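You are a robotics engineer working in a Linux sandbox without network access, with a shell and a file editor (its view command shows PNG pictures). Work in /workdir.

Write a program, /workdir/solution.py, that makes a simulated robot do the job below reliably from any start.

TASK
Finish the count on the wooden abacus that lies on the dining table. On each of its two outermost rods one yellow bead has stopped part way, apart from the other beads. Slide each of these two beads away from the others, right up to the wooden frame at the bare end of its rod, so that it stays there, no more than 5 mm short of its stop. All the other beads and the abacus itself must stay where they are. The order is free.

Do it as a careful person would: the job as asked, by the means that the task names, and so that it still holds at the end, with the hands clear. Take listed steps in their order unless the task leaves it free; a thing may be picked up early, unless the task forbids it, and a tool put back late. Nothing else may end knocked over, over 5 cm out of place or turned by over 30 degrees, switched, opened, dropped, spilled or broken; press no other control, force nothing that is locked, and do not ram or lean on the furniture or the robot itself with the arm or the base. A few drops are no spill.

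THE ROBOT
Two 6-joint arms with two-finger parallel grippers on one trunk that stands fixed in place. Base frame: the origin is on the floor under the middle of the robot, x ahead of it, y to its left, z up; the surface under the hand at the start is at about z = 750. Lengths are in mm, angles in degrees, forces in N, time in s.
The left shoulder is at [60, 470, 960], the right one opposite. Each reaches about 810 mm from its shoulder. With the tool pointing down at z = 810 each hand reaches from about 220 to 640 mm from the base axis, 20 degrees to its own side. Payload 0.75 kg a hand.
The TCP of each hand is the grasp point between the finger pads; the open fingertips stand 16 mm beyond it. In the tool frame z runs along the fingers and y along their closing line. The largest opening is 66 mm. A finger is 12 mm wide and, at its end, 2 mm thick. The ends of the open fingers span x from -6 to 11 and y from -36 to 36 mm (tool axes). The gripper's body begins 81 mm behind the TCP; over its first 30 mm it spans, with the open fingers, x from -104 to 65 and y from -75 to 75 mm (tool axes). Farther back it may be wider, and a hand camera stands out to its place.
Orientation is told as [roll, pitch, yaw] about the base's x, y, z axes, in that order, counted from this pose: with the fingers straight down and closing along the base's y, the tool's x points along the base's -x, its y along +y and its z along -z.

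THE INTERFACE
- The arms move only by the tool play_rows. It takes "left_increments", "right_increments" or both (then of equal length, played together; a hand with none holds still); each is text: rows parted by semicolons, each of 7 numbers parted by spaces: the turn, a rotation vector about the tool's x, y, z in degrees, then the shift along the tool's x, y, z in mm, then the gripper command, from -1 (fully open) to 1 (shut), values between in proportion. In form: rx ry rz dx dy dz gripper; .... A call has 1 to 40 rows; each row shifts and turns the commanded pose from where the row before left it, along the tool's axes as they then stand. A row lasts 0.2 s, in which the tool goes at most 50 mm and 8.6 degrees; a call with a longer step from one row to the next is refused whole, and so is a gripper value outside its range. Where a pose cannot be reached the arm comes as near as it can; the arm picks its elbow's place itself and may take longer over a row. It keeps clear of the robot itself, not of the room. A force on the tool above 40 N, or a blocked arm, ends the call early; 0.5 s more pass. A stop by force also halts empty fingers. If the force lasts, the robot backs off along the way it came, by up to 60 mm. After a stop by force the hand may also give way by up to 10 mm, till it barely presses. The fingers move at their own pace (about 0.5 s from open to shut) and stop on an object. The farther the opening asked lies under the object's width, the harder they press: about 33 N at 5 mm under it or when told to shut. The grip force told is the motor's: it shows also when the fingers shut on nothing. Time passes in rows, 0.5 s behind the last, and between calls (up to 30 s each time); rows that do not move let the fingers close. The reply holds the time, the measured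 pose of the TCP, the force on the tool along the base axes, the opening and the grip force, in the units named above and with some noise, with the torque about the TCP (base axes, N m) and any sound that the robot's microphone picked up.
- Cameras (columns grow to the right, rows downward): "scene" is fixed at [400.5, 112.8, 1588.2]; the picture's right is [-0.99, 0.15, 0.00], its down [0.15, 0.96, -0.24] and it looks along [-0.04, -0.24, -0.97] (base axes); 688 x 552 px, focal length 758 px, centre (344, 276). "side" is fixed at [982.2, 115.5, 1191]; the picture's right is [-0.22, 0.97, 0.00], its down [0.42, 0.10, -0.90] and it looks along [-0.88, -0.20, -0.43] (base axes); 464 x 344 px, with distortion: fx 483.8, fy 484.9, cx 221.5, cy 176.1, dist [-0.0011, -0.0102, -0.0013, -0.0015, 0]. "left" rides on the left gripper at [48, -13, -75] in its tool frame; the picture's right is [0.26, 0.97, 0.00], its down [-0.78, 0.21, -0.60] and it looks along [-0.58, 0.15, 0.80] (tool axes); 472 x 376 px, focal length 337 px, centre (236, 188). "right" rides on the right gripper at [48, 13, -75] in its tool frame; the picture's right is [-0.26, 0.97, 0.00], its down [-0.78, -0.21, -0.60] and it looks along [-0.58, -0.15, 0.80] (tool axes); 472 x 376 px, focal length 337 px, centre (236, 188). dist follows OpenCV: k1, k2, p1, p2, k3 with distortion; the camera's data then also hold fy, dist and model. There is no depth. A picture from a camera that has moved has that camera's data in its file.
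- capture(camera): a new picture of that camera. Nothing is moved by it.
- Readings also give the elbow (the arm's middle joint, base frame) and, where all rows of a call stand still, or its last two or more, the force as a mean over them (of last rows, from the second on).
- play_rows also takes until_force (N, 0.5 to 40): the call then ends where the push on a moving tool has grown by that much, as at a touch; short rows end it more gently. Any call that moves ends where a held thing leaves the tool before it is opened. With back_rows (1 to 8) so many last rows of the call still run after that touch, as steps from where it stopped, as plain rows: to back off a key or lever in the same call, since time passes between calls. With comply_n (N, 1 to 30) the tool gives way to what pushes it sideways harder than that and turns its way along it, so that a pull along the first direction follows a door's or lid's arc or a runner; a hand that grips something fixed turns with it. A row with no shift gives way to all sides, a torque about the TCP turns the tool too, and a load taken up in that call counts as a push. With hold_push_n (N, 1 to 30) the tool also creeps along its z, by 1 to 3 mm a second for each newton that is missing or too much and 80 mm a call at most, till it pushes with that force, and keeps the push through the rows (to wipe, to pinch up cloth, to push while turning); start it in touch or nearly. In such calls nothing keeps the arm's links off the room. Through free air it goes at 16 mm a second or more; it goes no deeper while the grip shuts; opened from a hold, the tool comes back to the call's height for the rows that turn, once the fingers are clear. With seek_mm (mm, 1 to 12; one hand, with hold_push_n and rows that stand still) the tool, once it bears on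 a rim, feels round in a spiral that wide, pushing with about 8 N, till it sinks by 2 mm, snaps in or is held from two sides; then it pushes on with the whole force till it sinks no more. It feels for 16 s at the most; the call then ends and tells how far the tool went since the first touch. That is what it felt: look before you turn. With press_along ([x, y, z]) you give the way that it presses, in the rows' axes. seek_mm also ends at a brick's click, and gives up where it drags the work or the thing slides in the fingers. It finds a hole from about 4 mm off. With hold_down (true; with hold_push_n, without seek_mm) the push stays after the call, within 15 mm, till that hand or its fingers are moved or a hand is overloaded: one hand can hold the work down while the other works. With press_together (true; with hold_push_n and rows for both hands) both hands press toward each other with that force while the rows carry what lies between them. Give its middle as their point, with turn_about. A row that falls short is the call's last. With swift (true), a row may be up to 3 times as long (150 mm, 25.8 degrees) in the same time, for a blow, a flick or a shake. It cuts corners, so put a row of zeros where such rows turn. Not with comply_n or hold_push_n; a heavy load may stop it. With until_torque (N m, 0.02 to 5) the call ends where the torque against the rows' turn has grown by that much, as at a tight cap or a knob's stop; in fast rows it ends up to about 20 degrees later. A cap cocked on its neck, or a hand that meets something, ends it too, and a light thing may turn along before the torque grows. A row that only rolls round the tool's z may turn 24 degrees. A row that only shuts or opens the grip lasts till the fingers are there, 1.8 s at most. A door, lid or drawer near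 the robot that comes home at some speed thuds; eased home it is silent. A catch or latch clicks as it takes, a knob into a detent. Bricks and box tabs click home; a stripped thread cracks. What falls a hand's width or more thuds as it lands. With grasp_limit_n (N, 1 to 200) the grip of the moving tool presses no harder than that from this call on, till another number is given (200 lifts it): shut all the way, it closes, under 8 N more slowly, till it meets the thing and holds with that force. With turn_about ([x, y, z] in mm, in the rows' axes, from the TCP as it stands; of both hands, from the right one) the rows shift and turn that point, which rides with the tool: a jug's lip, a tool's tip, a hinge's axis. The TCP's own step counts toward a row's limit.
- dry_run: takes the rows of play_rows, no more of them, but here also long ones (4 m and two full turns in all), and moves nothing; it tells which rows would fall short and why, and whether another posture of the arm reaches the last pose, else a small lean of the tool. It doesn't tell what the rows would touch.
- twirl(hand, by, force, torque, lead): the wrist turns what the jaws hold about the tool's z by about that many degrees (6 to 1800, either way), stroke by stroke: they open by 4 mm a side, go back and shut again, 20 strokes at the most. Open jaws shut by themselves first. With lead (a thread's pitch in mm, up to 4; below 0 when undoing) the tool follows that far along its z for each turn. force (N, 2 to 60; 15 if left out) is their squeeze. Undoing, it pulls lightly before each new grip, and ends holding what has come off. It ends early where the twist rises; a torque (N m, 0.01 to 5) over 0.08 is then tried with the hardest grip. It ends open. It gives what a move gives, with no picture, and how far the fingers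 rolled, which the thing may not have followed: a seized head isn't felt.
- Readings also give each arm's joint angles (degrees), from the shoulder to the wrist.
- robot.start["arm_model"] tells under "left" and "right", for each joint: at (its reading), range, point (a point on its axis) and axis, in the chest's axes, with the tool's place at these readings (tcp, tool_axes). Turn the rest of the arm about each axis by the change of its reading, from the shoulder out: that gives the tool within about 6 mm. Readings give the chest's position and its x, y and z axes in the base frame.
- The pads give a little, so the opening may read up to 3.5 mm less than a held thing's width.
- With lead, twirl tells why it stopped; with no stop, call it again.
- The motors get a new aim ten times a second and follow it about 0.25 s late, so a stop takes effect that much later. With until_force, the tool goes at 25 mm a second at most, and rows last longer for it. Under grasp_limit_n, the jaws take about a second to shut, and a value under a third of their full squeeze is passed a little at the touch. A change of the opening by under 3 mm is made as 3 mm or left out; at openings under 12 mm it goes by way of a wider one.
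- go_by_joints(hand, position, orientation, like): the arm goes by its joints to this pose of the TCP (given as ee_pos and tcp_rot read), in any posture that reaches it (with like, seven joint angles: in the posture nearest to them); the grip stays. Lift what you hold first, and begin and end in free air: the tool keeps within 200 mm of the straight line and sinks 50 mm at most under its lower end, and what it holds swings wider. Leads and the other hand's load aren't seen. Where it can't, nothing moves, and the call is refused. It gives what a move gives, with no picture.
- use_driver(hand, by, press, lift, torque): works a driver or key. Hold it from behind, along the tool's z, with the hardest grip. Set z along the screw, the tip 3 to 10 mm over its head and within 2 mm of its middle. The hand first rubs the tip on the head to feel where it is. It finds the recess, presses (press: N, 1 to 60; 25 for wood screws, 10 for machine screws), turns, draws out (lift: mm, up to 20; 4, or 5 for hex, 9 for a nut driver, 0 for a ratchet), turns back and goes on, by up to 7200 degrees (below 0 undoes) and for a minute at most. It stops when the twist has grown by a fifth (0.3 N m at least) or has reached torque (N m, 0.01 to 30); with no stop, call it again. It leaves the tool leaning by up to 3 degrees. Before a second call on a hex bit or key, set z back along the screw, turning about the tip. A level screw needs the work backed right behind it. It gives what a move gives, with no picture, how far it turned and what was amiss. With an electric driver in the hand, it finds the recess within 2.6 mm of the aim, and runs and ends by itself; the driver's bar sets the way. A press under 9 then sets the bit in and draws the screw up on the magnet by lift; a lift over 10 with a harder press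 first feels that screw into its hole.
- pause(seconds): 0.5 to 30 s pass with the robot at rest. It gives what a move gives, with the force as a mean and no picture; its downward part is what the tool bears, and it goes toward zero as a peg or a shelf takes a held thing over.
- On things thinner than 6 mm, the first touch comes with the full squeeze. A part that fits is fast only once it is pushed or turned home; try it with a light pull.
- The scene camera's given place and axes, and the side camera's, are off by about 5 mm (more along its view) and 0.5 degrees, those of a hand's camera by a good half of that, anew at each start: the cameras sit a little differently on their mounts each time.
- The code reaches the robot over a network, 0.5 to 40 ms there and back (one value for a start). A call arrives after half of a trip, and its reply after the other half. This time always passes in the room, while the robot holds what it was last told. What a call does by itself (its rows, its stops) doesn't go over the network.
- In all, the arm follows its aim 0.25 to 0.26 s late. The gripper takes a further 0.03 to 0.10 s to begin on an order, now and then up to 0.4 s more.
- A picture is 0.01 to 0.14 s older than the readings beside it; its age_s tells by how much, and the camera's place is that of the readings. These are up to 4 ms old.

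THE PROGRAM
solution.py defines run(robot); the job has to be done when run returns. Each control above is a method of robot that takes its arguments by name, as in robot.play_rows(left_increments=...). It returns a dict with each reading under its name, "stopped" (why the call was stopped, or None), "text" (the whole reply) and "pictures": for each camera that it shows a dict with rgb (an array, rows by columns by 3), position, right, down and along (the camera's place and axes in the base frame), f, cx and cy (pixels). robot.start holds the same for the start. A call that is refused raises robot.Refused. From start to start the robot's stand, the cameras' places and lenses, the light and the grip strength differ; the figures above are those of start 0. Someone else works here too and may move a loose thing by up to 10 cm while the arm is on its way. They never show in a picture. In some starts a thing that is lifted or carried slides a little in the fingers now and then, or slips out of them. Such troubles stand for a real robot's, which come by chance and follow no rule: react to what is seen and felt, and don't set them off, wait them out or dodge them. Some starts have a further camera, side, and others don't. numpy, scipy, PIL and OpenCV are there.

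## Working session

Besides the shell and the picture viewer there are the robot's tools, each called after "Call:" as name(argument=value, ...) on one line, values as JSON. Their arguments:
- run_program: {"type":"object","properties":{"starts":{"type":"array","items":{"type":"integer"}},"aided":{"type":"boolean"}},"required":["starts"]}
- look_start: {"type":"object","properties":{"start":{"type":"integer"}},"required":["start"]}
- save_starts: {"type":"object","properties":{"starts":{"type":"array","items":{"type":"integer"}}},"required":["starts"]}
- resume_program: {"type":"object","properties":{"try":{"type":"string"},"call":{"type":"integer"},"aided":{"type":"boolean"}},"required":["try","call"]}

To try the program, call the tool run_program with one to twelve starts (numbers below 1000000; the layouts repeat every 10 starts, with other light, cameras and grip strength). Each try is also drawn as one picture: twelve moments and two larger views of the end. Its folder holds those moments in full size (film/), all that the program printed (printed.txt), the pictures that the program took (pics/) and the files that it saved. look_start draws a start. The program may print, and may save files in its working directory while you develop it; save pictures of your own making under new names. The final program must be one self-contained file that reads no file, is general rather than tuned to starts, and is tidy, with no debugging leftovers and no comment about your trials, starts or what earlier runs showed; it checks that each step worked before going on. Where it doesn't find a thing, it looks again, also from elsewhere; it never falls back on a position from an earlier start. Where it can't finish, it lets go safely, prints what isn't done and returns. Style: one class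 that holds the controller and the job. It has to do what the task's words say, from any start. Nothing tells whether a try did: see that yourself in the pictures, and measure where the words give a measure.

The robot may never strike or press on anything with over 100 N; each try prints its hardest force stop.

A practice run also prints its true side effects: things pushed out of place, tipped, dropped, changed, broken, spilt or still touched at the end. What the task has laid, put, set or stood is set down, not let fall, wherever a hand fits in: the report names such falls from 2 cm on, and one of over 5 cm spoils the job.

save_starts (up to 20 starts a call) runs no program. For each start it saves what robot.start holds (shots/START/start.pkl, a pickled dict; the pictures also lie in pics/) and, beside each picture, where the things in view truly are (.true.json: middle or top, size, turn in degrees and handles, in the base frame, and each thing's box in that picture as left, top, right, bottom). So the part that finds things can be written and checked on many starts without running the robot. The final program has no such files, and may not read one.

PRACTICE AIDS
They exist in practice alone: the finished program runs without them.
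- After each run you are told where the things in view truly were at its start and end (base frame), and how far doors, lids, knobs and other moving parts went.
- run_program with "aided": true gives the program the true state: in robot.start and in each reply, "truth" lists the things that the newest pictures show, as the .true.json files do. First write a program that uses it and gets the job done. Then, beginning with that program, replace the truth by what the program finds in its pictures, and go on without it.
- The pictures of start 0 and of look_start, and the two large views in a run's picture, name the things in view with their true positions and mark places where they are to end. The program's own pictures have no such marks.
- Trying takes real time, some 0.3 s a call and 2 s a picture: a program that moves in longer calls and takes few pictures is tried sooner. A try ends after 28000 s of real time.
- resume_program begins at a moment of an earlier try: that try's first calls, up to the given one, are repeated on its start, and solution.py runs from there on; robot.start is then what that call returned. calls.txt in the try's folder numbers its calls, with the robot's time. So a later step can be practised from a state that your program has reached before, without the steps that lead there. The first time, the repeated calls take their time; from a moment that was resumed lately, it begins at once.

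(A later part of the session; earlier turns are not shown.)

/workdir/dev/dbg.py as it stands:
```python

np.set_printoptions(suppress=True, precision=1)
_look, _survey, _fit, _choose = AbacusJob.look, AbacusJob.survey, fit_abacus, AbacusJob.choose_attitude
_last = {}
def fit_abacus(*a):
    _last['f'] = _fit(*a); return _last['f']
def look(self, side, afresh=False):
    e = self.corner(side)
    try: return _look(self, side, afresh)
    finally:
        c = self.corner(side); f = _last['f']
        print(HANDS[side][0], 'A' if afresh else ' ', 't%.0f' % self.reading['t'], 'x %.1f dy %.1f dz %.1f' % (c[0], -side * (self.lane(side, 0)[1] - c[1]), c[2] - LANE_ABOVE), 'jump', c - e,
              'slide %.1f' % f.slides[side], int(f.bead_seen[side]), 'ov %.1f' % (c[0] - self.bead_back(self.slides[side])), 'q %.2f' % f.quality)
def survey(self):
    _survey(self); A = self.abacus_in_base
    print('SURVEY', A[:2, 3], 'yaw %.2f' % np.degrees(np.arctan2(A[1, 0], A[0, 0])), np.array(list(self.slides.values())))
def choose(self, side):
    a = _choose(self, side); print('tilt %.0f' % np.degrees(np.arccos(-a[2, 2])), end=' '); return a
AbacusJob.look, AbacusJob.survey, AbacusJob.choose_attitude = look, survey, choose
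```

Call:
run_program(starts=[0,1,2])

```text
start 0: the program ran to its end; ended at 67 s after 73 calls; force stops 0; side effects: none; picture: runs/007_start0/film.png
truly, at the start (base frame, mm): bead 1 of the ones middle [487.0, 10.0, 769.0], slid to 35.0 (shut 0.0, open 60.0); bead 1 of the ten thousands middle [487.0, -110.0, 769.0], slid to 35.0 (shut 0.0, open 60.0); bead 10 of the ten thousands middle [348.0, -110.0, 769.0], slid to 0.0 (shut 0.0, open 60.0); bead 9 of the ten thousands middle [360.0, -110.0, 769.0], slid to 0.0 (shut 0.0, open 60.0); bead 8 of the ten thousands middle [371.0, -110.0, 769.0], slid to 0.0 (shut 0.0, open 60.0); bead 10 of the thousands middle [348.0, -80.0, 769.0], slid to 0.0 (shut 0.0, open 60.0); bead 10 of the ones middle [348.0, 10.0, 769.0], slid to 0.0 (shut 0.0, open 60.0); bead 7 of the ten thousands middle [383.0, -110.0, 769.0], slid to 0.0 (shut 0.0, open 60.0); bead 9 of the thousands middle [360.0, -80.0, 769.0], slid to 0.0 (shut 0.0, open 60.0); bead 9 of the ones middle [360.0, 10.0, 769.0], slid to 0.0 (shut 0.0, open 60.0); bead 8 of the thousands middle [371.0, -80.0, 769.0], slid to 0.0 (shut 0.0, open 60.0); bead 8 of the ones middle [371.0, 10.0, 769.0], slid to 0.0 (shut 0.0, open 60.0); bead 6 of the ten thousands middle [394.0, -110.0, 769.0], slid to 0.0 (shut 0.0, open 60.0); bead 7 of the ones middle [383.0, 10.0, 769.0], slid to 0.0 (shut 0.0, open 60.0); bead 7 of the thousands middle [383.0, -80.0, 769.0], slid to 0.0 (shut 0.0, open 60.0); bead 5 of the ten thousands middle [406.0, -110.0, 769.0], slid to 0.0 (shut 0.0, open 60.0)
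truly, at the end (base frame, mm): bead 1 of the ones middle [512.0, 10.0, 769.0], slid to 60.0 (shut 0.0, open 60.0); bead 1 of the ten thousands middle [512.0, -110.0, 769.0], slid to 60.0 (shut 0.0, open 60.0); bead 7 of the ten thousands middle [383.0, -110.0, 769.0], slid to 0.0 (shut 0.0, open 60.0); bead 6 of the ten thousands middle [394.0, -110.0, 769.0], slid to 0.0 (shut 0.0, open 60.0); bead 8 of the ten thousands middle [371.0, -110.0, 769.0], slid to 0.0 (shut 0.0, open 60.0); bead 5 of the ten thousands middle [406.0, -110.0, 769.0], slid to 0.0 (shut 0.0, open 60.0); bead 9 of the ten thousands middle [360.0, -110.0, 769.0], slid to 0.0 (shut 0.0, open 60.0); bead 4 of the ten thousands middle [417.0, -110.0, 769.0], slid to 0.0 (shut 0.0, open 60.0); bead 10 of the ten thousands middle [348.0, -110.0, 769.0], slid to 0.0 (shut 0.0, open 60.0); bead 3 of the ten thousands middle [429.0, -110.0, 769.0], slid to 0.0 (shut 0.0, open 60.0); bead 2 of the ten thousands middle [440.0, -110.0, 769.0], slid to 0.0 (shut 0.0, open 60.0); bead 7 of the thousands middle [383.0, -80.0, 769.0], slid to 0.0 (shut 0.0, open 60.0); bead 6 of the thousands middle [394.0, -80.0, 769.0], slid to 0.0 (shut 0.0, open 60.0); bead 8 of the thousands middle [371.0, -80.0, 769.0], slid to 0.0 (shut 0.0, open 60.0); bead 5 of the thousands middle [406.0, -80.0, 769.0], slid to 0.0 (shut 0.0, open 60.0); bead 9 of the thousands middle [360.0, -80.0, 769.0], slid to 0.0 (shut 0.0, open 60.0)
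truly, parts that move: bead 1 of the ones slides from 0 (shut) to 60 (open) mm: 35 at the start, 35 to 60 on the way, 60 at the end; bead 1 of the ten thousands slides from 0 (shut) to 60 (open) mm: 35 at the start, 35 to 60 on the way, 60 at the end; bead 10 of the ten thousands slides from 0 (shut) to 60 (open) mm: 0 at the start, 0 to 0 on the way, 0 at the end; bead 9 of the ten thousands slides from 0 (shut) to 60 (open) mm: 0 at the start, 0 to 0 on the way, 0 at the end; bead 8 of the ten thousands slides from 0 (shut) to 60 (open) mm: 0 at the start, 0 to 0 on the way, 0 at the end; bead 10 of the thousands slides from 0 (shut) to 60 (open) mm: 0 at the start, 0 to 0 on the way, 0 at the end; bead 10 of the ones slides from 0 (shut) to 60 (open) mm: 0 at the start, 0 to 0 on the way, 0 at the end; bead 7 of the ten thousands slides from 0 (shut) to 60 (open) mm: 0 at the start, 0 to 0 on the way, 0 at the end
ump [-0.6 -0.8 -0.4] slide 30.0 0 ov -76.5 q 0.96
r   t15 x -7.7 dy -1.4 dz 57.8 jump [ 0.2 -0.1 -0.5] slide 35.3 0 ov -59.2 q 0.96
r   t17 x 10.7 dy -0.3 dz 36.0 jump [ 0.5 -0.   0.3] slide 35.3 0 ov -40.8 q 0.94
r   t19 x 25.2 dy -0.6 dz 21.7 jump [ 0.2 -0.2  0.1] slide 34.9 0 ov -26.3 q 0.95
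r   t21 x 33.7 dy 1.9 dz 12.0 jump [ 0.3 -0.1  0.1] slide 35.0 1 ov -17.4 q 0.93
r   t22 x 40.8 dy 0.2 dz 3.9 jump [-0.3 -0.2 -0. ] slide 35.0 1 ov -10.3 q 0.90
r   t23 x 42.3 dy -0.8 dz 0.4 jump [ 0.2  0.2 -0. ] slide 35.0 1 ov -8.9 q 0.89
r   t25 x 49.9 dy -2.2 dz 0.4 jump [ 0.1 -0.2 -0.1] slide 34.9 1 ov -1.1 q 0.90
r   t26 x 56.5 dy -0.4 dz -0.2 jump [-0.1  0.1 -0. ] slide 41.1 1 ov -0.7 q 0.96
r   t28 x 64.5 dy -0.8 dz 0.0 jump [ 0.2 -0.1  0.2] slide 48.7 1 ov -0.3 q 0.96
r   t29 x 70.7 dy -0.5 dz -0.2 jump [-0.   0.  -0.2] slide 55.2 1 ov -0.6 q 0.94
r   t30 x 72.4 dy -0.2 dz 0.5 jump [-0.1 -0.1  0.1] slide 56.6 1 ov -0.4 q 0.93
r   t32 x 74.9 dy 0.6 dz -0.0 jump [-0.1 -0.1 -0.2] slide 59.8 1 ov -1.0 q 0.89
r A t34 x 73.5 dy 4.3 dz 77.1 jump [ 0.4  0.6 -0.1] slide 59.9 1 ov -2.6 q 1.00
SURVEY [434.4 -51.8] yaw 0.24 [60.6 35.8]
tilt 27 l A t41 x -26.8 dy 13.5 dz 119.0 jump [ 1.  7. -5.] slide 30.0 0 ov -78.7 q 0.97
tilt 27 l A t43 x -26.2 dy -2.9 dz 93.8 jump [ 0.3  2.4 -1.5] slide 30.0 0 ov -78.2 q 0.91
l   t46 x -6.7 dy 1.2 dz 58.3 jump [ 0.5  0.3 -0.5] slide 35.8 0 ov -58.6 q 0.94
l   t48 x 15.6 dy 0.5 dz 38.1 jump [0.3 0.1 0.2] slide 35.8 0 ov -36.3 q 0.92
l   t50 x 25.8 dy -2.1 dz 21.4 jump [ 0.2  0.  -0. ] slide 34.8 1 ov -25.1 q 0.91
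l   t51 x 33.8 dy 0.6 dz 11.8 jump [0.5 0.2 0.4] slide 34.9 1 ov -17.3 q 0.91
l   t52 x 40.2 dy 0.2 dz 3.9 jump [-0.2 -0.   0.2] slide 35.1 1 ov -11.0 q 0.89
l   t53 x 42.8 dy -0.2 dz 0.2 jump [ 0.3 -0.1 -0. ] slide 35.1 1 ov -8.5 q 0.89
l   t55 x 51.1 dy -1.6 dz 0.1 jump [0.2 0.1 0. ] slide 35.1 1 ov -0.2 q 0.86
l   t56 x 58.7 dy -1.4 dz -1.5 jump [-0.8 -0.2  0.1] slide 43.5 1 ov -1.0 q 0.89
l   t58 x 66.0 dy -1.7 dz 1.1 jump [ 0.  -0.3 -0.4] slide 49.2 1 ov 0.7 q 0.91
l   t60 x 71.7 dy -1.2 dz -0.1 jump [0.2 0.  0.1] slide 55.9 1 ov -0.3 q 0.89
l   t61 x 73.2 dy -0.7 dz 0.4 jump [-0.4 -0.3  0.1] slide 57.3 1 ov -0.3 q 0.92
l   t62 x 75.0 dy 0.5 dz 0.7 jump [0.1 0.3 0.4] slide 59.6 1 ov -0.8 q 0.86
l A t64 x 72.3 dy 3.5 dz 66.1 jump [-0.9 -1.7 -1.2] slide 59.5 1 ov -3.3 q 0.99
SURVEY [434.4 -51.8] yaw 0.22 [60.6 61.1]
The right bead is at the frame, 0.0 mm from its stop.
The left bead is at the frame, 0.0 mm from its stop.

start 1: the program ran to its end; ended at 68 s after 69 calls; force stops 0; side effects: none; picture: runs/007_start1/film.png
truly, at the start (base frame, mm): bead 1 of the ones middle [437.0, 60.0, 769.0], slid to 35.0 (shut 0.0, open 60.0); bead 1 of the ten thousands middle [437.0, -60.0, 769.0], slid to 35.0 (shut 0.0, open 60.0); bead 3 of the ones middle [379.0, 60.0, 769.0], slid to 0.0 (shut 0.0, open 60.0); bead 4 of the ones middle [367.0, 60.0, 769.0], slid to 0.0 (shut 0.0, open 60.0); bead 2 of the ones middle [390.0, 60.0, 769.0], slid to 0.0 (shut 0.0, open 60.0); bead 5 of the ones middle [356.0, 60.0, 769.0], slid to 0.0 (shut 0.0, open 60.0); bead 6 of the ones middle [344.0, 60.0, 769.0], slid to 0.0 (shut 0.0, open 60.0); bead 7 of the ones middle [333.0, 60.0, 769.0], slid to 0.0 (shut 0.0, open 60.0); bead 8 of the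 ones middle [321.0, 60.0, 769.0], slid to 0.0 (shut 0.0, open 60.0); bead 9 of the ones middle [310.0, 60.0, 769.0], slid to 0.0 (shut 0.0, open 60.0); bead 10 of the ones middle [298.0, 60.0, 769.0], slid to 0.0 (shut 0.0, open 60.0); bead 8 of the ten thousands middle [321.0, -60.0, 769.0], slid to 0.0 (shut 0.0, open 60.0); bead 7 of the ten thousands middle [333.0, -60.0, 769.0], slid to 0.0 (shut 0.0, open 60.0); bead 9 of the ten thousands middle [310.0, -60.0, 769.0], slid to 0.0 (shut 0.0, open 60.0); bead 6 of the ten thousands middle [344.0, -60.0, 769.0], slid to 0.0 (shut 0.0, open 60.0); bead 10 of the ten thousands middle [298.0, -60.0, 769.0], slid to 0.0 (shut 0.0, open 60.0)
truly, at the end (base frame, mm): bead 1 of the ones middle [462.0, 60.0, 769.0], slid to 60.0 (shut 0.0, open 60.0); bead 1 of the ten thousands middle [461.0, -60.0, 769.0], slid to 59.1 (shut 0.0, open 60.0); sour cherry middle [584.0, -289.0, 763.0], turned 130.0 degrees; sour cherry middle [584.0, -263.0, 763.0], turned -140.0 degrees; sour cherry middle [584.0, -237.0, 763.0], turned 41.0 degrees; sour cherry middle [584.0, -211.0, 763.0], turned 176.0 degrees; bead 2 of the ones middle [390.0, 60.0, 769.0], slid to 0.0 (shut 0.0, open 60.0); bead 3 of the ones middle [379.0, 60.0, 769.0], slid to 0.0 (shut 0.0, open 60.0); bead 4 of the ones middle [367.0, 60.0, 769.0], slid to 0.0 (shut 0.0, open 60.0); bead 5 of the ones middle [356.0, 60.0, 769.0], slid to 0.0 (shut 0.0, open 60.0); bead 6 of the ones middle [344.0, 60.0, 769.0], slid to 0.0 (shut 0.0, open 60.0); sour cherry middle [610.0, -289.0, 763.0], turned -70.0 degrees; bead 2 of the ten thousands middle [390.0, -60.0, 769.0], slid to 0.0 (shut 0.0, open 60.0); bead 3 of the ten thousands middle [379.0, -60.0, 769.0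], slid to 0.0 (shut 0.0, open 60.0); sour cherry middle [610.0, -264.0, 763.0], turned -174.0 degrees; bead 4 of the ten thousands middle [367.0, -60.0, 769.0], slid to 0.0 (shut 0.0, open 60.0)
truly, parts that move: bead 1 of the ones slides from 0 (shut) to 60 (open) mm: 35 at the start, 35 to 60 on the way, 60 at the end; bead 1 of the ten thousands slides from 0 (shut) to 60 (open) mm: 35 at the start, 35 to 59.1 on the way, 59.1 at the end; bead 3 of the ones slides from 0 (shut) to 60 (open) mm: 0 at the start, 0 to 0 on the way, 0 at the end; bead 4 of the ones slides from 0 (shut) to 60 (open) mm: 0 at the start, 0 to 0 on the way, 0 at the end; bead 2 of the ones slides from 0 (shut) to 60 (open) mm: 0 at the start, 0 to 0 on the way, 0 at the end; bead 5 of the ones slides from 0 (shut) to 60 (open) mm: 0 at the start, 0 to 0 on the way, 0 at the end; bead 6 of the ones slides from 0 (shut) to 60 (open) mm: 0 at the start, 0 to 0 on the way, 0 at the end; bead 7 of the ones slides from 0 (shut) to 60 (open) mm: 0 at the start, 0 to 0 on the way, 0 at the end
0 0 ov -76.2 q 0.96
tilt 22 r A t12 x -26.5 dy -2.7 dz 94.8 jump [-0.1 -0.5 -0.3] slide 30.0 0 ov -77.6 q 0.95
r   t15 x -7.6 dy 0.4 dz 56.5 jump [-0.4 -0.3 -0.2] slide 35.0 0 ov -58.7 q 0.97
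r   t17 x 10.1 dy -1.4 dz 35.3 jump [-0.2  0.1 -0.4] slide 35.0 0 ov -41.1 q 0.92
r   t20 x 24.2 dy -0.3 dz 20.0 jump [-0.1 -0.1 -0. ] slide 35.0 0 ov -26.9 q 0.92
r   t21 x 32.9 dy 0.1 dz 9.9 jump [-0.4  0.1  0.4] slide 35.0 1 ov -18.2 q 0.88
r   t23 x 39.5 dy -0.4 dz 2.6 jump [-0.2 -0.4 -0.4] slide 35.0 1 ov -11.7 q 0.85
r   t24 x 43.1 dy 0.7 dz -0.5 jump [-0.1  0.1 -0.1] slide 34.9 1 ov -8.0 q 0.87
r   t25 x 51.1 dy -1.8 dz 1.6 jump [-0.3 -0.   0.3] slide 34.9 1 ov 0.1 q 0.78
r   t27 x 57.2 dy -1.0 dz 0.3 jump [ 0.1 -0.  -0.2] slide 41.4 1 ov -0.3 q 0.84
r   t28 x 64.9 dy -0.6 dz 0.2 jump [-0.2  0.1  0. ] slide 49.3 1 ov -0.5 q 0.85
r   t30 x 71.3 dy -0.5 dz -0.6 jump [-0.  -0.1 -0. ] slide 56.1 1 ov -1.0 q 0.92
r   t31 x 74.1 dy 0.2 dz -0.2 jump [-0.1  0.1 -0.1] slide 58.9 1 ov -1.0 q 0.90
r A t34 x 73.3 dy 3.9 dz 68.7 jump [ 0.2  0.5 -0.6] slide 59.0 1 ov -1.9 q 0.99
SURVEY [377.9  -5.3] yaw -0.50 [59.2 35. ]
tilt 22 l A t40 x -21.7 dy 4.0 dz 125.0 jump [ 5.7  1.  -0.1] slide 30.0 0 ov -72.9 q 0.94
tilt 22 l A t42 x -27.1 dy -4.0 dz 95.3 jump [-0.4 -0.4 -0.2] slide 30.0 0 ov -78.3 q 0.92
l   t45 x -6.7 dy 0.3 dz 57.8 jump [-0.9 -1.  -0.3] slide 35.0 0 ov -57.9 q 0.97
l   t48 x 10.8 dy -0.2 dz 36.4 jump [-0.3 -0.2  0.4] slide 35.0 0 ov -40.4 q 0.95
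l   t50 x 23.9 dy -1.1 dz 20.0 jump [-0.4 -0.2 -0.2] slide 35.0 0 ov -27.2 q 0.94
l   t51 x 32.4 dy -0.3 dz 10.4 jump [-0.3 -0.4 -0.1] slide 35.0 1 ov -18.7 q 0.94
l   t53 x 40.6 dy -0.5 dz 3.2 jump [ 0.1 -0.1  0.4] slide 35.1 1 ov -10.6 q 0.92
l   t54 x 43.5 dy -0.5 dz 0.8 jump [-0.2 -0.1  0.1] slide 35.0 1 ov -7.7 q 0.89
l   t55 x 50.1 dy -1.0 dz 1.1 jump [ 0.1  0.1 -0.6] slide 35.0 1 ov -1.0 q 0.93
l   t57 x 56.4 dy -1.1 dz -0.3 jump [-0.4 -0.4 -0.1] slide 40.9 1 ov -0.7 q 0.93
l   t59 x 63.7 dy -0.1 dz 0.9 jump [-0.1 -0.1 -0.1] slide 48.1 1 ov -0.5 q 0.95
l   t60 x 70.8 dy -1.1 dz -1.2 jump [-0.3 -0.1 -0. ] slide 55.6 1 ov -1.0 q 0.94
l   t61 x 72.0 dy -1.4 dz -0.5 jump [0.1 0.2 0.1] slide 56.4 1 ov -0.5 q 0.95
l   t63 x 75.4 dy -0.6 dz 0.1 jump [ 0.1 -0.2 -0.2] slide 59.9 1 ov -0.7 q 0.92
l A t65 x 73.9 dy 4.4 dz 73.5 jump [ 0.3  0.6 -0.6] slide 60.0 1 ov -2.2 q 0.99
SURVEY [377.9  -5.3] yaw -0.50 [59.2 60. ]
The right bead is at the frame, 0.8 mm from its stop.
The left bead is at the frame, 0.0 mm from its stop.

start 2: the program ran to its end; ended at 67 s after 67 calls; force stops 0; side effects: none; picture: runs/007_start2/film.png
truly, at the start (base frame, mm): bead 1 of the ones middle [487.0, 60.0, 769.0], slid to 35.0 (shut 0.0, open 60.0); bead 1 of the ten thousands middle [487.0, -60.0, 769.0], slid to 35.0 (shut 0.0, open 60.0); bead 7 of the ones middle [383.0, 60.0, 769.0], slid to 0.0 (shut 0.0, open 60.0); bead 6 of the ones middle [394.0, 60.0, 769.0], slid to 0.0 (shut 0.0, open 60.0); bead 8 of the ones middle [371.0, 60.0, 769.0], slid to 0.0 (shut 0.0, open 60.0); bead 5 of the ones middle [406.0, 60.0, 769.0], slid to 0.0 (shut 0.0, open 60.0); bead 9 of the ones middle [360.0, 60.0, 769.0], slid to 0.0 (shut 0.0, open 60.0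); bead 4 of the ones middle [417.0, 60.0, 769.0], slid to 0.0 (shut 0.0, open 60.0); bead 10 of the ones middle [348.0, 60.0, 769.0], slid to 0.0 (shut 0.0, open 60.0); bead 3 of the ones middle [429.0, 60.0, 769.0], slid to 0.0 (shut 0.0, open 60.0); bead 2 of the ones middle [440.0, 60.0, 769.0], slid to 0.0 (shut 0.0, open 60.0); bead 7 of the tens middle [383.0, 30.0, 769.0], slid to 0.0 (shut 0.0, open 60.0); bead 6 of the tens middle [394.0, 30.0, 769.0], slid to 0.0 (shut 0.0, open 60.0); bead 8 of the tens middle [371.0, 30.0, 769.0], slid to 0.0 (shut 0.0, open 60.0); bead 5 of the tens middle [406.0, 30.0, 769.0], slid to 0.0 (shut 0.0, open 60.0); bead 9 of the tens middle [360.0, 30.0, 769.0], slid to 0.0 (shut 0.0, open 60.0)
truly, at the end (base frame, mm): bead 1 of the ones middle [511.0, 60.0, 769.0], slid to 59.6 (shut 0.0, open 60.0); bead 1 of the ten thousands middle [511.0, -60.0, 769.0], slid to 59.4 (shut 0.0, open 60.0); bead 6 of the ones middle [394.0, 60.0, 769.0], slid to 0.0 (shut 0.0, open 60.0); bead 7 of the ones middle [383.0, 60.0, 769.0], slid to 0.0 (shut 0.0, open 60.0); bead 5 of the ones middle [406.0, 60.0, 769.0], slid to 0.0 (shut 0.0, open 60.0); bead 8 of the ones middle [371.0, 60.0, 769.0], slid to 0.0 (shut 0.0, open 60.0); bead 4 of the ones middle [417.0, 60.0, 769.0], slid to 0.0 (shut 0.0, open 60.0); bead 9 of the ones middle [360.0, 60.0, 769.0], slid to 0.0 (shut 0.0, open 60.0); bead 3 of the ones middle [429.0, 60.0, 769.0], slid to 0.0 (shut 0.0, open 60.0); bead 10 of the ones middle [348.0, 60.0, 769.0], slid to 0.0 (shut 0.0, open 60.0); bead 6 of the ten thousands middle [394.0, -60.0, 769.0], slid to 0.0 (shut 0.0, open 60.0); bead 7 of the ten thousands middle [383.0, -60.0, 769.0], slid to 0.0 (shut 0.0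, open 60.0); bead 2 of the ones middle [440.0, 60.0, 769.0], slid to 0.0 (shut 0.0, open 60.0); bead 5 of the ten thousands middle [406.0, -60.0, 769.0], slid to 0.0 (shut 0.0, open 60.0); bead 8 of the ten thousands middle [371.0, -60.0, 769.0], slid to 0.0 (shut 0.0, open 60.0); bead 4 of the ten thousands middle [417.0, -60.0, 769.0], slid to 0.0 (shut 0.0, open 60.0)
truly, parts that move: bead 1 of the ones slides from 0 (shut) to 60 (open) mm: 35 at the start, 35 to 59.6 on the way, 59.6 at the end; bead 1 of the ten thousands slides from 0 (shut) to 60 (open) mm: 35 at the start, 35 to 59.4 on the way, 59.4 at the end; bead 7 of the ones slides from 0 (shut) to 60 (open) mm: 0 at the start, 0 to 0 on the way, 0 at the end; bead 6 of the ones slides from 0 (shut) to 60 (open) mm: 0 at the start, 0 to 0 on the way, 0 at the end; bead 8 of the ones slides from 0 (shut) to 60 (open) mm: 0 at the start, 0 to 0 on the way, 0 at the end; bead 5 of the ones slides from 0 (shut) to 60 (open) mm: 0 at the start, 0 to 0 on the way, 0 at the end; bead 9 of the ones slides from 0 (shut) to 60 (open) mm: 0 at the start, 0 to 0 on the way, 0 at the end; bead 4 of the ones slides from 0 (shut) to 60 (open) mm: 0 at the start, 0 to 0 on the way, 0 at the end
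yaw -0.28 [34.6 34.9]
tilt 22 r A t10 x -31.3 dy 7.5 dz 127.4 jump [-0.9 -2.6 -1.9] slide 30.0 0 ov -82.0 q 0.94
tilt 22 r A t12 x -27.8 dy -1.9 dz 92.4 jump [ 0.  -0.8 -0.3] slide 30.0 0 ov -78.6 q 0.95
r   t15 x -5.0 dy 0.3 dz 58.2 jump [ 0.6 -0.5 -0.2] slide 34.6 0 ov -55.7 q 0.96
r   t17 x 12.7 dy 0.0 dz 37.5 jump [ 0.3 -0.4  0. ] slide 34.6 0 ov -38.0 q 0.93
r   t19 x 25.4 dy -0.2 dz 21.9 jump [ 0.2 -0.2  0.4] slide 34.6 0 ov -25.3 q 0.91
r   t21 x 33.2 dy -0.6 dz 11.4 jump [-0.1 -0.1  0. ] slide 35.0 1 ov -17.9 q 0.90
r   t22 x 39.8 dy -0.1 dz 4.7 jump [ 0.  -0.1  0.1] slide 35.0 1 ov -11.4 q 0.88
r   t24 x 43.7 dy -0.1 dz -0.6 jump [ 0.  -0.  -0.1] slide 35.0 1 ov -7.5 q 0.83
r   t25 x 51.4 dy -1.2 dz 0.0 jump [ 0.1 -0.1  0.2] slide 35.5 1 ov -0.3 q 0.78
r   t27 x 59.0 dy -1.2 dz -0.2 jump [0.1 0.1 0. ] slide 43.4 1 ov -0.5 q 0.80
r   t28 x 65.9 dy -0.6 dz -0.4 jump [ 0.1 -0.1 -0.3] slide 50.6 1 ov -0.9 q 0.85
r   t30 x 72.9 dy -0.4 dz -0.1 jump [-0.3 -0.1 -0.2] slide 57.4 1 ov -0.6 q 0.92
r   t31 x 75.2 dy -0.6 dz 0.5 jump [0.1 0.2 0.4] slide 59.3 1 ov -0.3 q 0.89
r A t34 x 72.2 dy 2.9 dz 71.8 jump [-0.   1.  -0.1] slide 59.3 1 ov -3.3 q 0.99
SURVEY [429.5  -3.8] yaw -0.29 [58.7 34.9]
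tilt 22 l A t40 x -27.8 dy 4.0 dz 123.3 jump [ 1.4  0.5 -4.3] slide 30.0 0 ov -78.9 q 0.92
tilt 22 l A t42 x -25.8 dy -2.8 dz 95.3 jump [ 0.2  0.9 -0. ] slide 30.0 0 ov -76.9 q 0.91
l   t45 x -6.0 dy 0.5 dz 59.2 jump [0.1 0.2 0.4] slide 34.9 0 ov -57.1 q 0.94
l   t48 x 12.7 dy 0.2 dz 37.2 jump [-0.2 -0.1 -0.2] slide 34.9 0 ov -38.3 q 0.91
l   t50 x 24.8 dy -0.5 dz 22.9 jump [0. 0. 0.] slide 34.7 0 ov -26.3 q 0.93
l   t51 x 33.2 dy -0.2 dz 11.8 jump [ 0.3 -0.1  0.1] slide 34.8 1 ov -17.7 q 0.91
l   t53 x 40.0 dy -0.4 dz 4.0 jump [0.2 0.2 0.5] slide 35.0 1 ov -11.2 q 0.91
l   t54 x 43.1 dy -0.1 dz 0.1 jump [ 0.4 -0.  -0.1] slide 35.0 1 ov -8.0 q 0.86
l   t56 x 50.7 dy -1.6 dz 0.9 jump [-0.5 -0.1 -0. ] slide 35.0 1 ov -0.5 q 0.89
l   t57 x 57.5 dy 0.2 dz 0.1 jump [-0.1 -0.1  0. ] slide 42.0 1 ov -0.7 q 0.90
l   t59 x 63.6 dy -0.6 dz -0.4 jump [-0.  -0.1 -0.3] slide 47.8 1 ov -0.4 q 0.93
l   t60 x 71.8 dy -0.2 dz -0.3 jump [-0.2 -0.2  0.2] slide 56.3 1 ov -0.7 q 0.90
l   t62 x 74.7 dy 0.4 dz -0.7 jump [-0.1 -0.1 -0.2] slide 59.3 1 ov -0.8 q 0.89
l A t64 x 71.3 dy 3.5 dz 69.1 jump [-0.5 -1.3 -0.2] slide 59.3 1 ov -4.1 q 0.98
SURVEY [429.5  -3.8] yaw -0.29 [58.7 59.1]
The right bead is at the frame, 1.3 mm from its stop.
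The left bead is at the frame, 0.9 mm from its stop.
```

View /workdir/runs/007_start1/film.png

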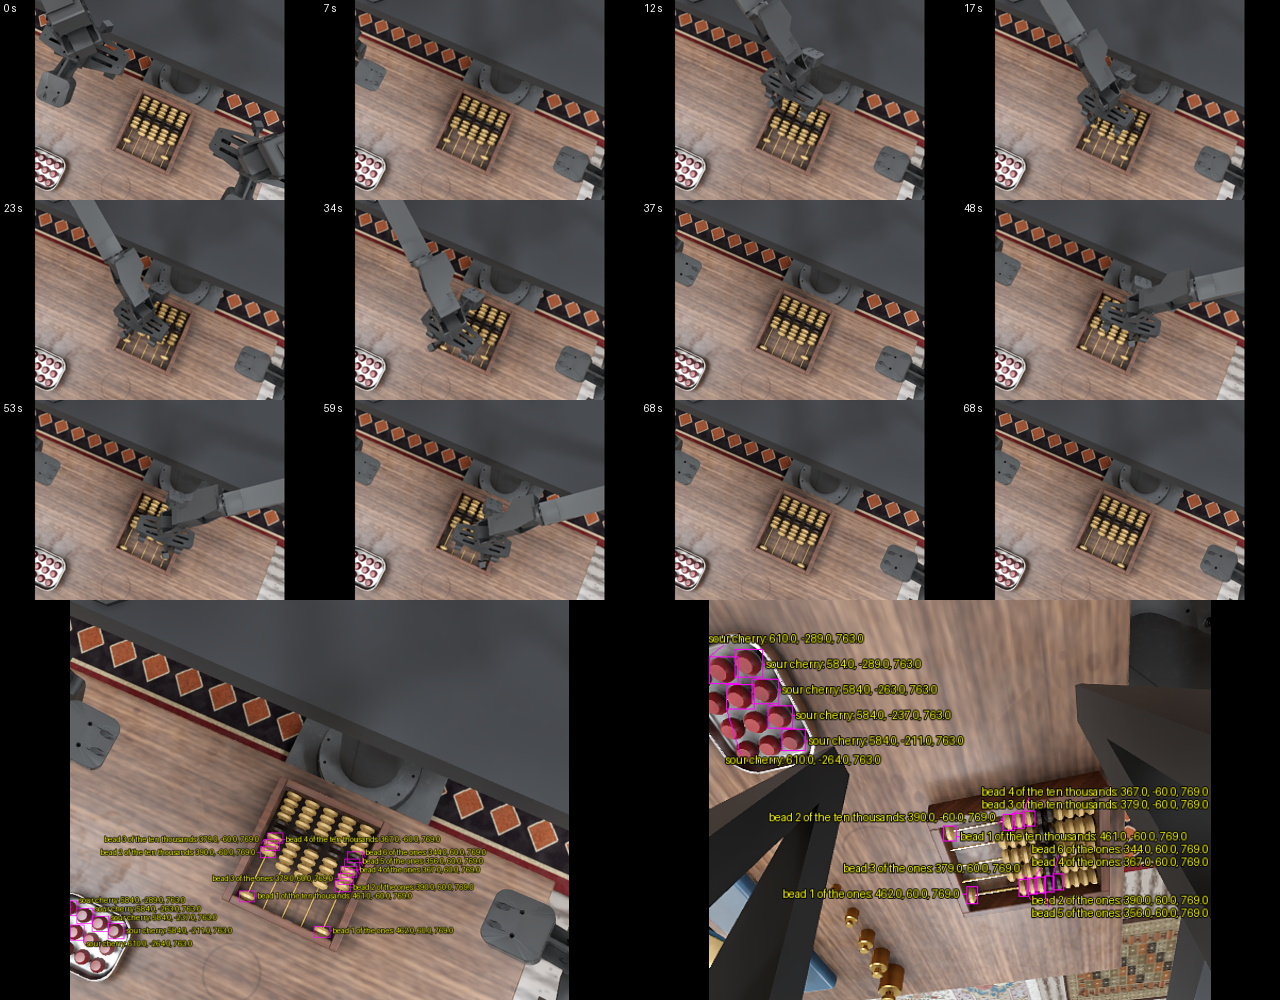

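```bash
cd /workdir && ls runs/007_start1 runs/007_start1/film && head -30 runs/007_start1/calls.txt | cut -c1-200
```

```text
runs/007_start1:
calls.txt
film
film.png
pics
printed.txt
solution.py

runs/007_start1/film:
00_0s.png
01_7s.png
02_12s.png
03_17s.png
04_23s.png
05_34s.png
06_37s.png
07_48s.png
08_53s.png
09_59s.png
10_68s.png
11_68s.png
1 3.4 s play_rows
2 6.7 s play_rows
3 6.7 s capture
4 7.1 s dry_run
5 10.3 s play_rows
6 10.3 s capture
7 10.9 s dry_run
8 12.1 s play_rows
9 12.1 s capture
10 15.1 s play_rows
11 15.2 s capture
12 17.4 s play_rows
13 17.5 s capture
14 19.5 s play_rows
15 19.6 s capture
16 21.2 s play_rows
17 21.3 s capture
18 22.7 s play_rows
19 22.7 s capture
20 23.7 s play_rows
21 23.7 s capture
22 25.3 s play_rows
23 25.3 s capture
24 26.9 s play_rows
25 26.9 s capture
26 28.5 s play_rows
27 28.5 s capture
28 30.1 s play_rows
29 30.1 s capture
30 31.3 s play_rows
```

```bash
cd /workdir && python - <<'EOF'
s = open('dev/dbg.py').read()
s = s.replace("print(", "_log(")
s = "\ndef _log(*a, **k):\n    with open('log.txt', 'a') as h: print(*a, file=h, **k)\n" + s
open('dev/dbg.py','w').write(s)
EOF
cat dev/vision.py dev/job.py dev/dbg.py > solution.py
```

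```text
(no output)
```

Call:
run_program(starts=[103,104,105,106,107,108,109,110,111,112])

```text
start 103: the program ran to its end; ended at 67 s after 69 calls; force stops 0; side effects: none; picture: runs/008_start103/film.png
truly, at the start (base frame, mm): bead 1 of the ones middle [487.0, 10.0, 769.0], slid to 35.0 (shut 0.0, open 60.0); bead 1 of the ten thousands middle [487.0, -110.0, 769.0], slid to 35.0 (shut 0.0, open 60.0); bead 6 of the ten thousands middle [394.0, -110.0, 769.0], slid to 0.0 (shut 0.0, open 60.0); bead 7 of the ten thousands middle [383.0, -110.0, 769.0], slid to 0.0 (shut 0.0, open 60.0); bead 5 of the ten thousands middle [406.0, -110.0, 769.0], slid to 0.0 (shut 0.0, open 60.0); bead 8 of the ten thousands middle [371.0, -110.0, 769.0], slid to 0.0 (shut 0.0, open 60.0); bead 4 of the ten thousands middle [417.0, -110.0, 769.0], slid to 0.0 (shut 0.0, open 60.0); bead 9 of the ten thousands middle [360.0, -110.0, 769.0], slid to 0.0 (shut 0.0, open 60.0); bead 3 of the ten thousands middle [429.0, -110.0, 769.0], slid to 0.0 (shut 0.0, open 60.0); bead 10 of the ten thousands middle [348.0, -110.0, 769.0], slid to 0.0 (shut 0.0, open 60.0); bead 2 of the ten thousands middle [440.0, -110.0, 769.0], slid to 0.0 (shut 0.0, open 60.0); bead 10 of the ones middle [348.0, 10.0, 769.0], slid to 0.0 (shut 0.0, open 60.0); bead 9 of the ones middle [360.0, 10.0, 769.0], slid to 0.0 (shut 0.0, open 60.0); bead 8 of the ones middle [371.0, 10.0, 769.0], slid to 0.0 (shut 0.0, open 60.0); bead 6 of the thousands middle [394.0, -80.0, 769.0], slid to 0.0 (shut 0.0, open 60.0); bead 7 of the ones middle [383.0, 10.0, 769.0], slid to 0.0 (shut 0.0, open 60.0)
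truly, at the end (base frame, mm): bead 1 of the ones middle [511.0, 11.0, 769.0], slid to 59.6 (shut 0.0, open 60.0); bead 1 of the ten thousands middle [511.0, -109.0, 769.0], slid to 59.3 (shut 0.0, open 60.0); bead 6 of the ten thousands middle [394.0, -110.0, 769.0], slid to 0.0 (shut 0.0, open 60.0); bead 7 of the ten thousands middle [383.0, -110.0, 769.0], slid to 0.0 (shut 0.0, open 60.0); bead 5 of the ten thousands middle [406.0, -110.0, 769.0], slid to 0.0 (shut 0.0, open 60.0); bead 8 of the ten thousands middle [371.0, -110.0, 769.0], slid to 0.0 (shut 0.0, open 60.0); bead 4 of the ten thousands middle [417.0, -110.0, 769.0], slid to 0.0 (shut 0.0, open 60.0); bead 9 of the ten thousands middle [360.0, -110.0, 769.0], slid to 0.0 (shut 0.0, open 60.0); bead 3 of the ten thousands middle [429.0, -110.0, 769.0], slid to 0.0 (shut 0.0, open 60.0); bead 10 of the ten thousands middle [348.0, -110.0, 769.0], slid to 0.0 (shut 0.0, open 60.0); bead 2 of the ten thousands middle [440.0, -110.0, 769.0], slid to 0.0 (shut 0.0, open 60.0); bead 6 of the thousands middle [394.0, -80.0, 769.0], slid to 0.0 (shut 0.0, open 60.0); bead 7 of the thousands middle [383.0, -80.0, 769.0], slid to 0.0 (shut 0.0, open 60.0); bead 5 of the thousands middle [406.0, -80.0, 769.0], slid to 0.0 (shut 0.0, open 60.0); bead 8 of the thousands middle [371.0, -80.0, 769.0], slid to 0.0 (shut 0.0, open 60.0); bead 4 of the thousands middle [417.0, -80.0, 769.0], slid to 0.0 (shut 0.0, open 60.0)
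truly, parts that move: bead 1 of the ones slides from 0 (shut) to 60 (open) mm: 35 at the start, 35 to 59.6 on the way, 59.6 at the end; bead 1 of the ten thousands slides from 0 (shut) to 60 (open) mm: 35 at the start, 35 to 59.3 on the way, 59.3 at the end; bead 6 of the ten thousands slides from 0 (shut) to 60 (open) mm: 0 at the start, 0 to 0 on the way, 0 at the end; bead 7 of the ten thousands slides from 0 (shut) to 60 (open) mm: 0 at the start, 0 to 0 on the way, 0 at the end; bead 5 of the ten thousands slides from 0 (shut) to 60 (open) mm: 0 at the start, 0 to 0 on the way, 0 at the end; bead 8 of the ten thousands slides from 0 (shut) to 60 (open) mm: 0 at the start, 0 to 0 on the way, 0 at the end; bead 4 of the ten thousands slides from 0 (shut) to 60 (open) mm: 0 at the start, 0 to 0 on the way, 0 at the end; bead 9 of the ten thousands slides from 0 (shut) to 60 (open) mm: 0 at the start, 0 to 0 on the way, 0 at the end
The right bead is at the frame, 1.7 mm from its stop.
The left bead is at the frame, 0.8 mm from its stop.

start 104: the program ran to its end; ended at 66 s after 67 calls; force stops 0; side effects: none; picture: runs/008_start104/film.png
truly, at the start (base frame, mm): bead 1 of the ones middle [437.0, 60.0, 769.0], slid to 35.0 (shut 0.0, open 60.0); bead 1 of the ten thousands middle [437.0, -60.0, 769.0], slid to 35.0 (shut 0.0, open 60.0); bead 4 of the ones middle [367.0, 60.0, 769.0], slid to 0.0 (shut 0.0, open 60.0); bead 5 of the ones middle [356.0, 60.0, 769.0], slid to 0.0 (shut 0.0, open 60.0); bead 3 of the ones middle [379.0, 60.0, 769.0], slid to 0.0 (shut 0.0, open 60.0); bead 6 of the ones middle [344.0, 60.0, 769.0], slid to 0.0 (shut 0.0, open 60.0); bead 2 of the ones middle [390.0, 60.0, 769.0], slid to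 0.0 (shut 0.0, open 60.0); bead 7 of the ones middle [333.0, 60.0, 769.0], slid to 0.0 (shut 0.0, open 60.0); bead 8 of the ones middle [321.0, 60.0, 769.0], slid to 0.0 (shut 0.0, open 60.0); bead 9 of the ones middle [310.0, 60.0, 769.0], slid to 0.0 (shut 0.0, open 60.0); bead 10 of the ones middle [298.0, 60.0, 769.0], slid to 0.0 (shut 0.0, open 60.0); bead 4 of the tens middle [367.0, 30.0, 769.0], slid to 0.0 (shut 0.0, open 60.0); bead 5 of the tens middle [356.0, 30.0, 769.0], slid to 0.0 (shut 0.0, open 60.0); bead 3 of the tens middle [379.0, 30.0, 769.0], slid to 0.0 (shut 0.0, open 60.0); bead 6 of the tens middle [344.0, 30.0, 769.0], slid to 0.0 (shut 0.0, open 60.0); bead 2 of the tens middle [390.0, 30.0, 769.0], slid to 0.0 (shut 0.0, open 60.0)
truly, at the end (base frame, mm): bead 1 of the ones middle [461.0, 60.0, 769.0], slid to 59.3 (shut 0.0, open 60.0); bead 1 of the ten thousands middle [461.0, -60.0, 769.0], slid to 59.4 (shut 0.0, open 60.0); sour cherry middle [584.0, -289.0, 763.0], turned 130.0 degrees; sour cherry middle [584.0, -263.0, 763.0], turned -140.0 degrees; sour cherry middle [584.0, -237.0, 763.0], turned 41.0 degrees; sour cherry middle [584.0, -211.0, 763.0], turned 176.0 degrees; bead 2 of the ones middle [390.0, 60.0, 769.0], slid to 0.0 (shut 0.0, open 60.0); bead 3 of the ones middle [379.0, 60.0, 769.0], slid to 0.0 (shut 0.0, open 60.0); bead 2 of the ten thousands middle [390.0, -60.0, 769.0], slid to 0.0 (shut 0.0, open 60.0); bead 4 of the ones middle [367.0, 60.0, 769.0], slid to 0.0 (shut 0.0, open 60.0); sour cherry middle [610.0, -289.0, 763.0], turned -70.0 degrees; sour cherry middle [610.0, -264.0, 763.0], turned -174.0 degrees; bead 3 of the ten thousands middle [379.0, -60.0, 769.0], slid to 0.0 (shut 0.0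, open 60.0); bead 5 of the ones middle [356.0, 60.0, 769.0], slid to 0.0 (shut 0.0, open 60.0); bead 4 of the ten thousands middle [367.0, -60.0, 769.0], slid to 0.0 (shut 0.0, open 60.0); bead 5 of the ten thousands middle [356.0, -60.0, 769.0], slid to 0.0 (shut 0.0, open 60.0)
truly, parts that move: bead 1 of the ones slides from 0 (shut) to 60 (open) mm: 35 at the start, 35 to 59.3 on the way, 59.3 at the end; bead 1 of the ten thousands slides from 0 (shut) to 60 (open) mm: 35 at the start, 35 to 59.4 on the way, 59.4 at the end; bead 4 of the ones slides from 0 (shut) to 60 (open) mm: 0 at the start, 0 to 0 on the way, 0 at the end; bead 5 of the ones slides from 0 (shut) to 60 (open) mm: 0 at the start, 0 to 0 on the way, 0 at the end; bead 3 of the ones slides from 0 (shut) to 60 (open) mm: 0 at the start, 0 to 0 on the way, 0 at the end; bead 6 of the ones slides from 0 (shut) to 60 (open) mm: 0 at the start, 0 to 0 on the way, 0 at the end; bead 2 of the ones slides from 0 (shut) to 60 (open) mm: 0 at the start, 0 to 0 on the way, 0 at the end; bead 7 of the ones slides from 0 (shut) to 60 (open) mm: 0 at the start, 0 to 0 on the way, 0 at the end
The right bead is at the frame, 0.6 mm from its stop.
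The left bead is at the frame, 0.0 mm from its stop.

start 105: the program ran to its end; ended at 65 s after 67 calls; force stops 0; side effects: none; picture: runs/008_start105/film.png
truly, at the start (base frame, mm): bead 1 of the ones middle [487.0, 60.0, 769.0], slid to 35.0 (shut 0.0, open 60.0); bead 1 of the ten thousands middle [487.0, -60.0, 769.0], slid to 35.0 (shut 0.0, open 60.0); bead 6 of the ten thousands middle [394.0, -60.0, 769.0], slid to 0.0 (shut 0.0, open 60.0); bead 5 of the ten thousands middle [406.0, -60.0, 769.0], slid to 0.0 (shut 0.0, open 60.0); bead 7 of the ten thousands middle [383.0, -60.0, 769.0], slid to 0.0 (shut 0.0, open 60.0); bead 4 of the ten thousands middle [417.0, -60.0, 769.0], slid to 0.0 (shut 0.0, open 60.0); bead 8 of the ten thousands middle [371.0, -60.0, 769.0], slid to 0.0 (shut 0.0, open 60.0); bead 3 of the ten thousands middle [429.0, -60.0, 769.0], slid to 0.0 (shut 0.0, open 60.0); bead 9 of the ten thousands middle [360.0, -60.0, 769.0], slid to 0.0 (shut 0.0, open 60.0); bead 2 of the ten thousands middle [440.0, -60.0, 769.0], slid to 0.0 (shut 0.0, open 60.0); bead 10 of the ten thousands middle [348.0, -60.0, 769.0], slid to 0.0 (shut 0.0, open 60.0); bead 6 of the thousands middle [394.0, -30.0, 769.0], slid to 0.0 (shut 0.0, open 60.0); bead 5 of the thousands middle [406.0, -30.0, 769.0], slid to 0.0 (shut 0.0, open 60.0); bead 7 of the thousands middle [383.0, -30.0, 769.0], slid to 0.0 (shut 0.0, open 60.0); bead 4 of the thousands middle [417.0, -30.0, 769.0], slid to 0.0 (shut 0.0, open 60.0); bead 8 of the thousands middle [371.0, -30.0, 769.0], slid to 0.0 (shut 0.0, open 60.0)
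truly, at the end (base frame, mm): bead 1 of the ones middle [512.0, 60.0, 769.0], slid to 59.9 (shut 0.0, open 60.0); bead 1 of the ten thousands middle [512.0, -60.0, 769.0], slid to 59.9 (shut 0.0, open 60.0); bead 6 of the ones middle [394.0, 60.0, 769.0], slid to 0.0 (shut 0.0, open 60.0); bead 7 of the ones middle [383.0, 60.0, 769.0], slid to 0.0 (shut 0.0, open 60.0); bead 5 of the ones middle [406.0, 60.0, 769.0], slid to 0.0 (shut 0.0, open 60.0); bead 8 of the ones middle [371.0, 60.0, 769.0], slid to 0.0 (shut 0.0, open 60.0); bead 4 of the ones middle [417.0, 60.0, 769.0], slid to 0.0 (shut 0.0, open 60.0); bead 9 of the ones middle [360.0, 60.0, 769.0], slid to 0.0 (shut 0.0, open 60.0); bead 3 of the ones middle [429.0, 60.0, 769.0], slid to 0.0 (shut 0.0, open 60.0); bead 10 of the ones middle [348.0, 60.0, 769.0], slid to 0.0 (shut 0.0, open 60.0); bead 2 of the ones middle [440.0, 60.0, 769.0], slid to 0.0 (shut 0.0, open 60.0); bead 6 of the ten thousands middle [394.0, -60.0, 769.0], slid to 0.0 (shut 0.0, open 60.0); bead 7 of the ten thousands middle [383.0, -60.0, 769.0], slid to 0.0 (shut 0.0, open 60.0); bead 5 of the ten thousands middle [406.0, -60.0, 769.0], slid to 0.0 (shut 0.0, open 60.0); bead 8 of the ten thousands middle [371.0, -60.0, 769.0], slid to 0.0 (shut 0.0, open 60.0); bead 4 of the ten thousands middle [417.0, -60.0, 769.0], slid to 0.0 (shut 0.0, open 60.0)
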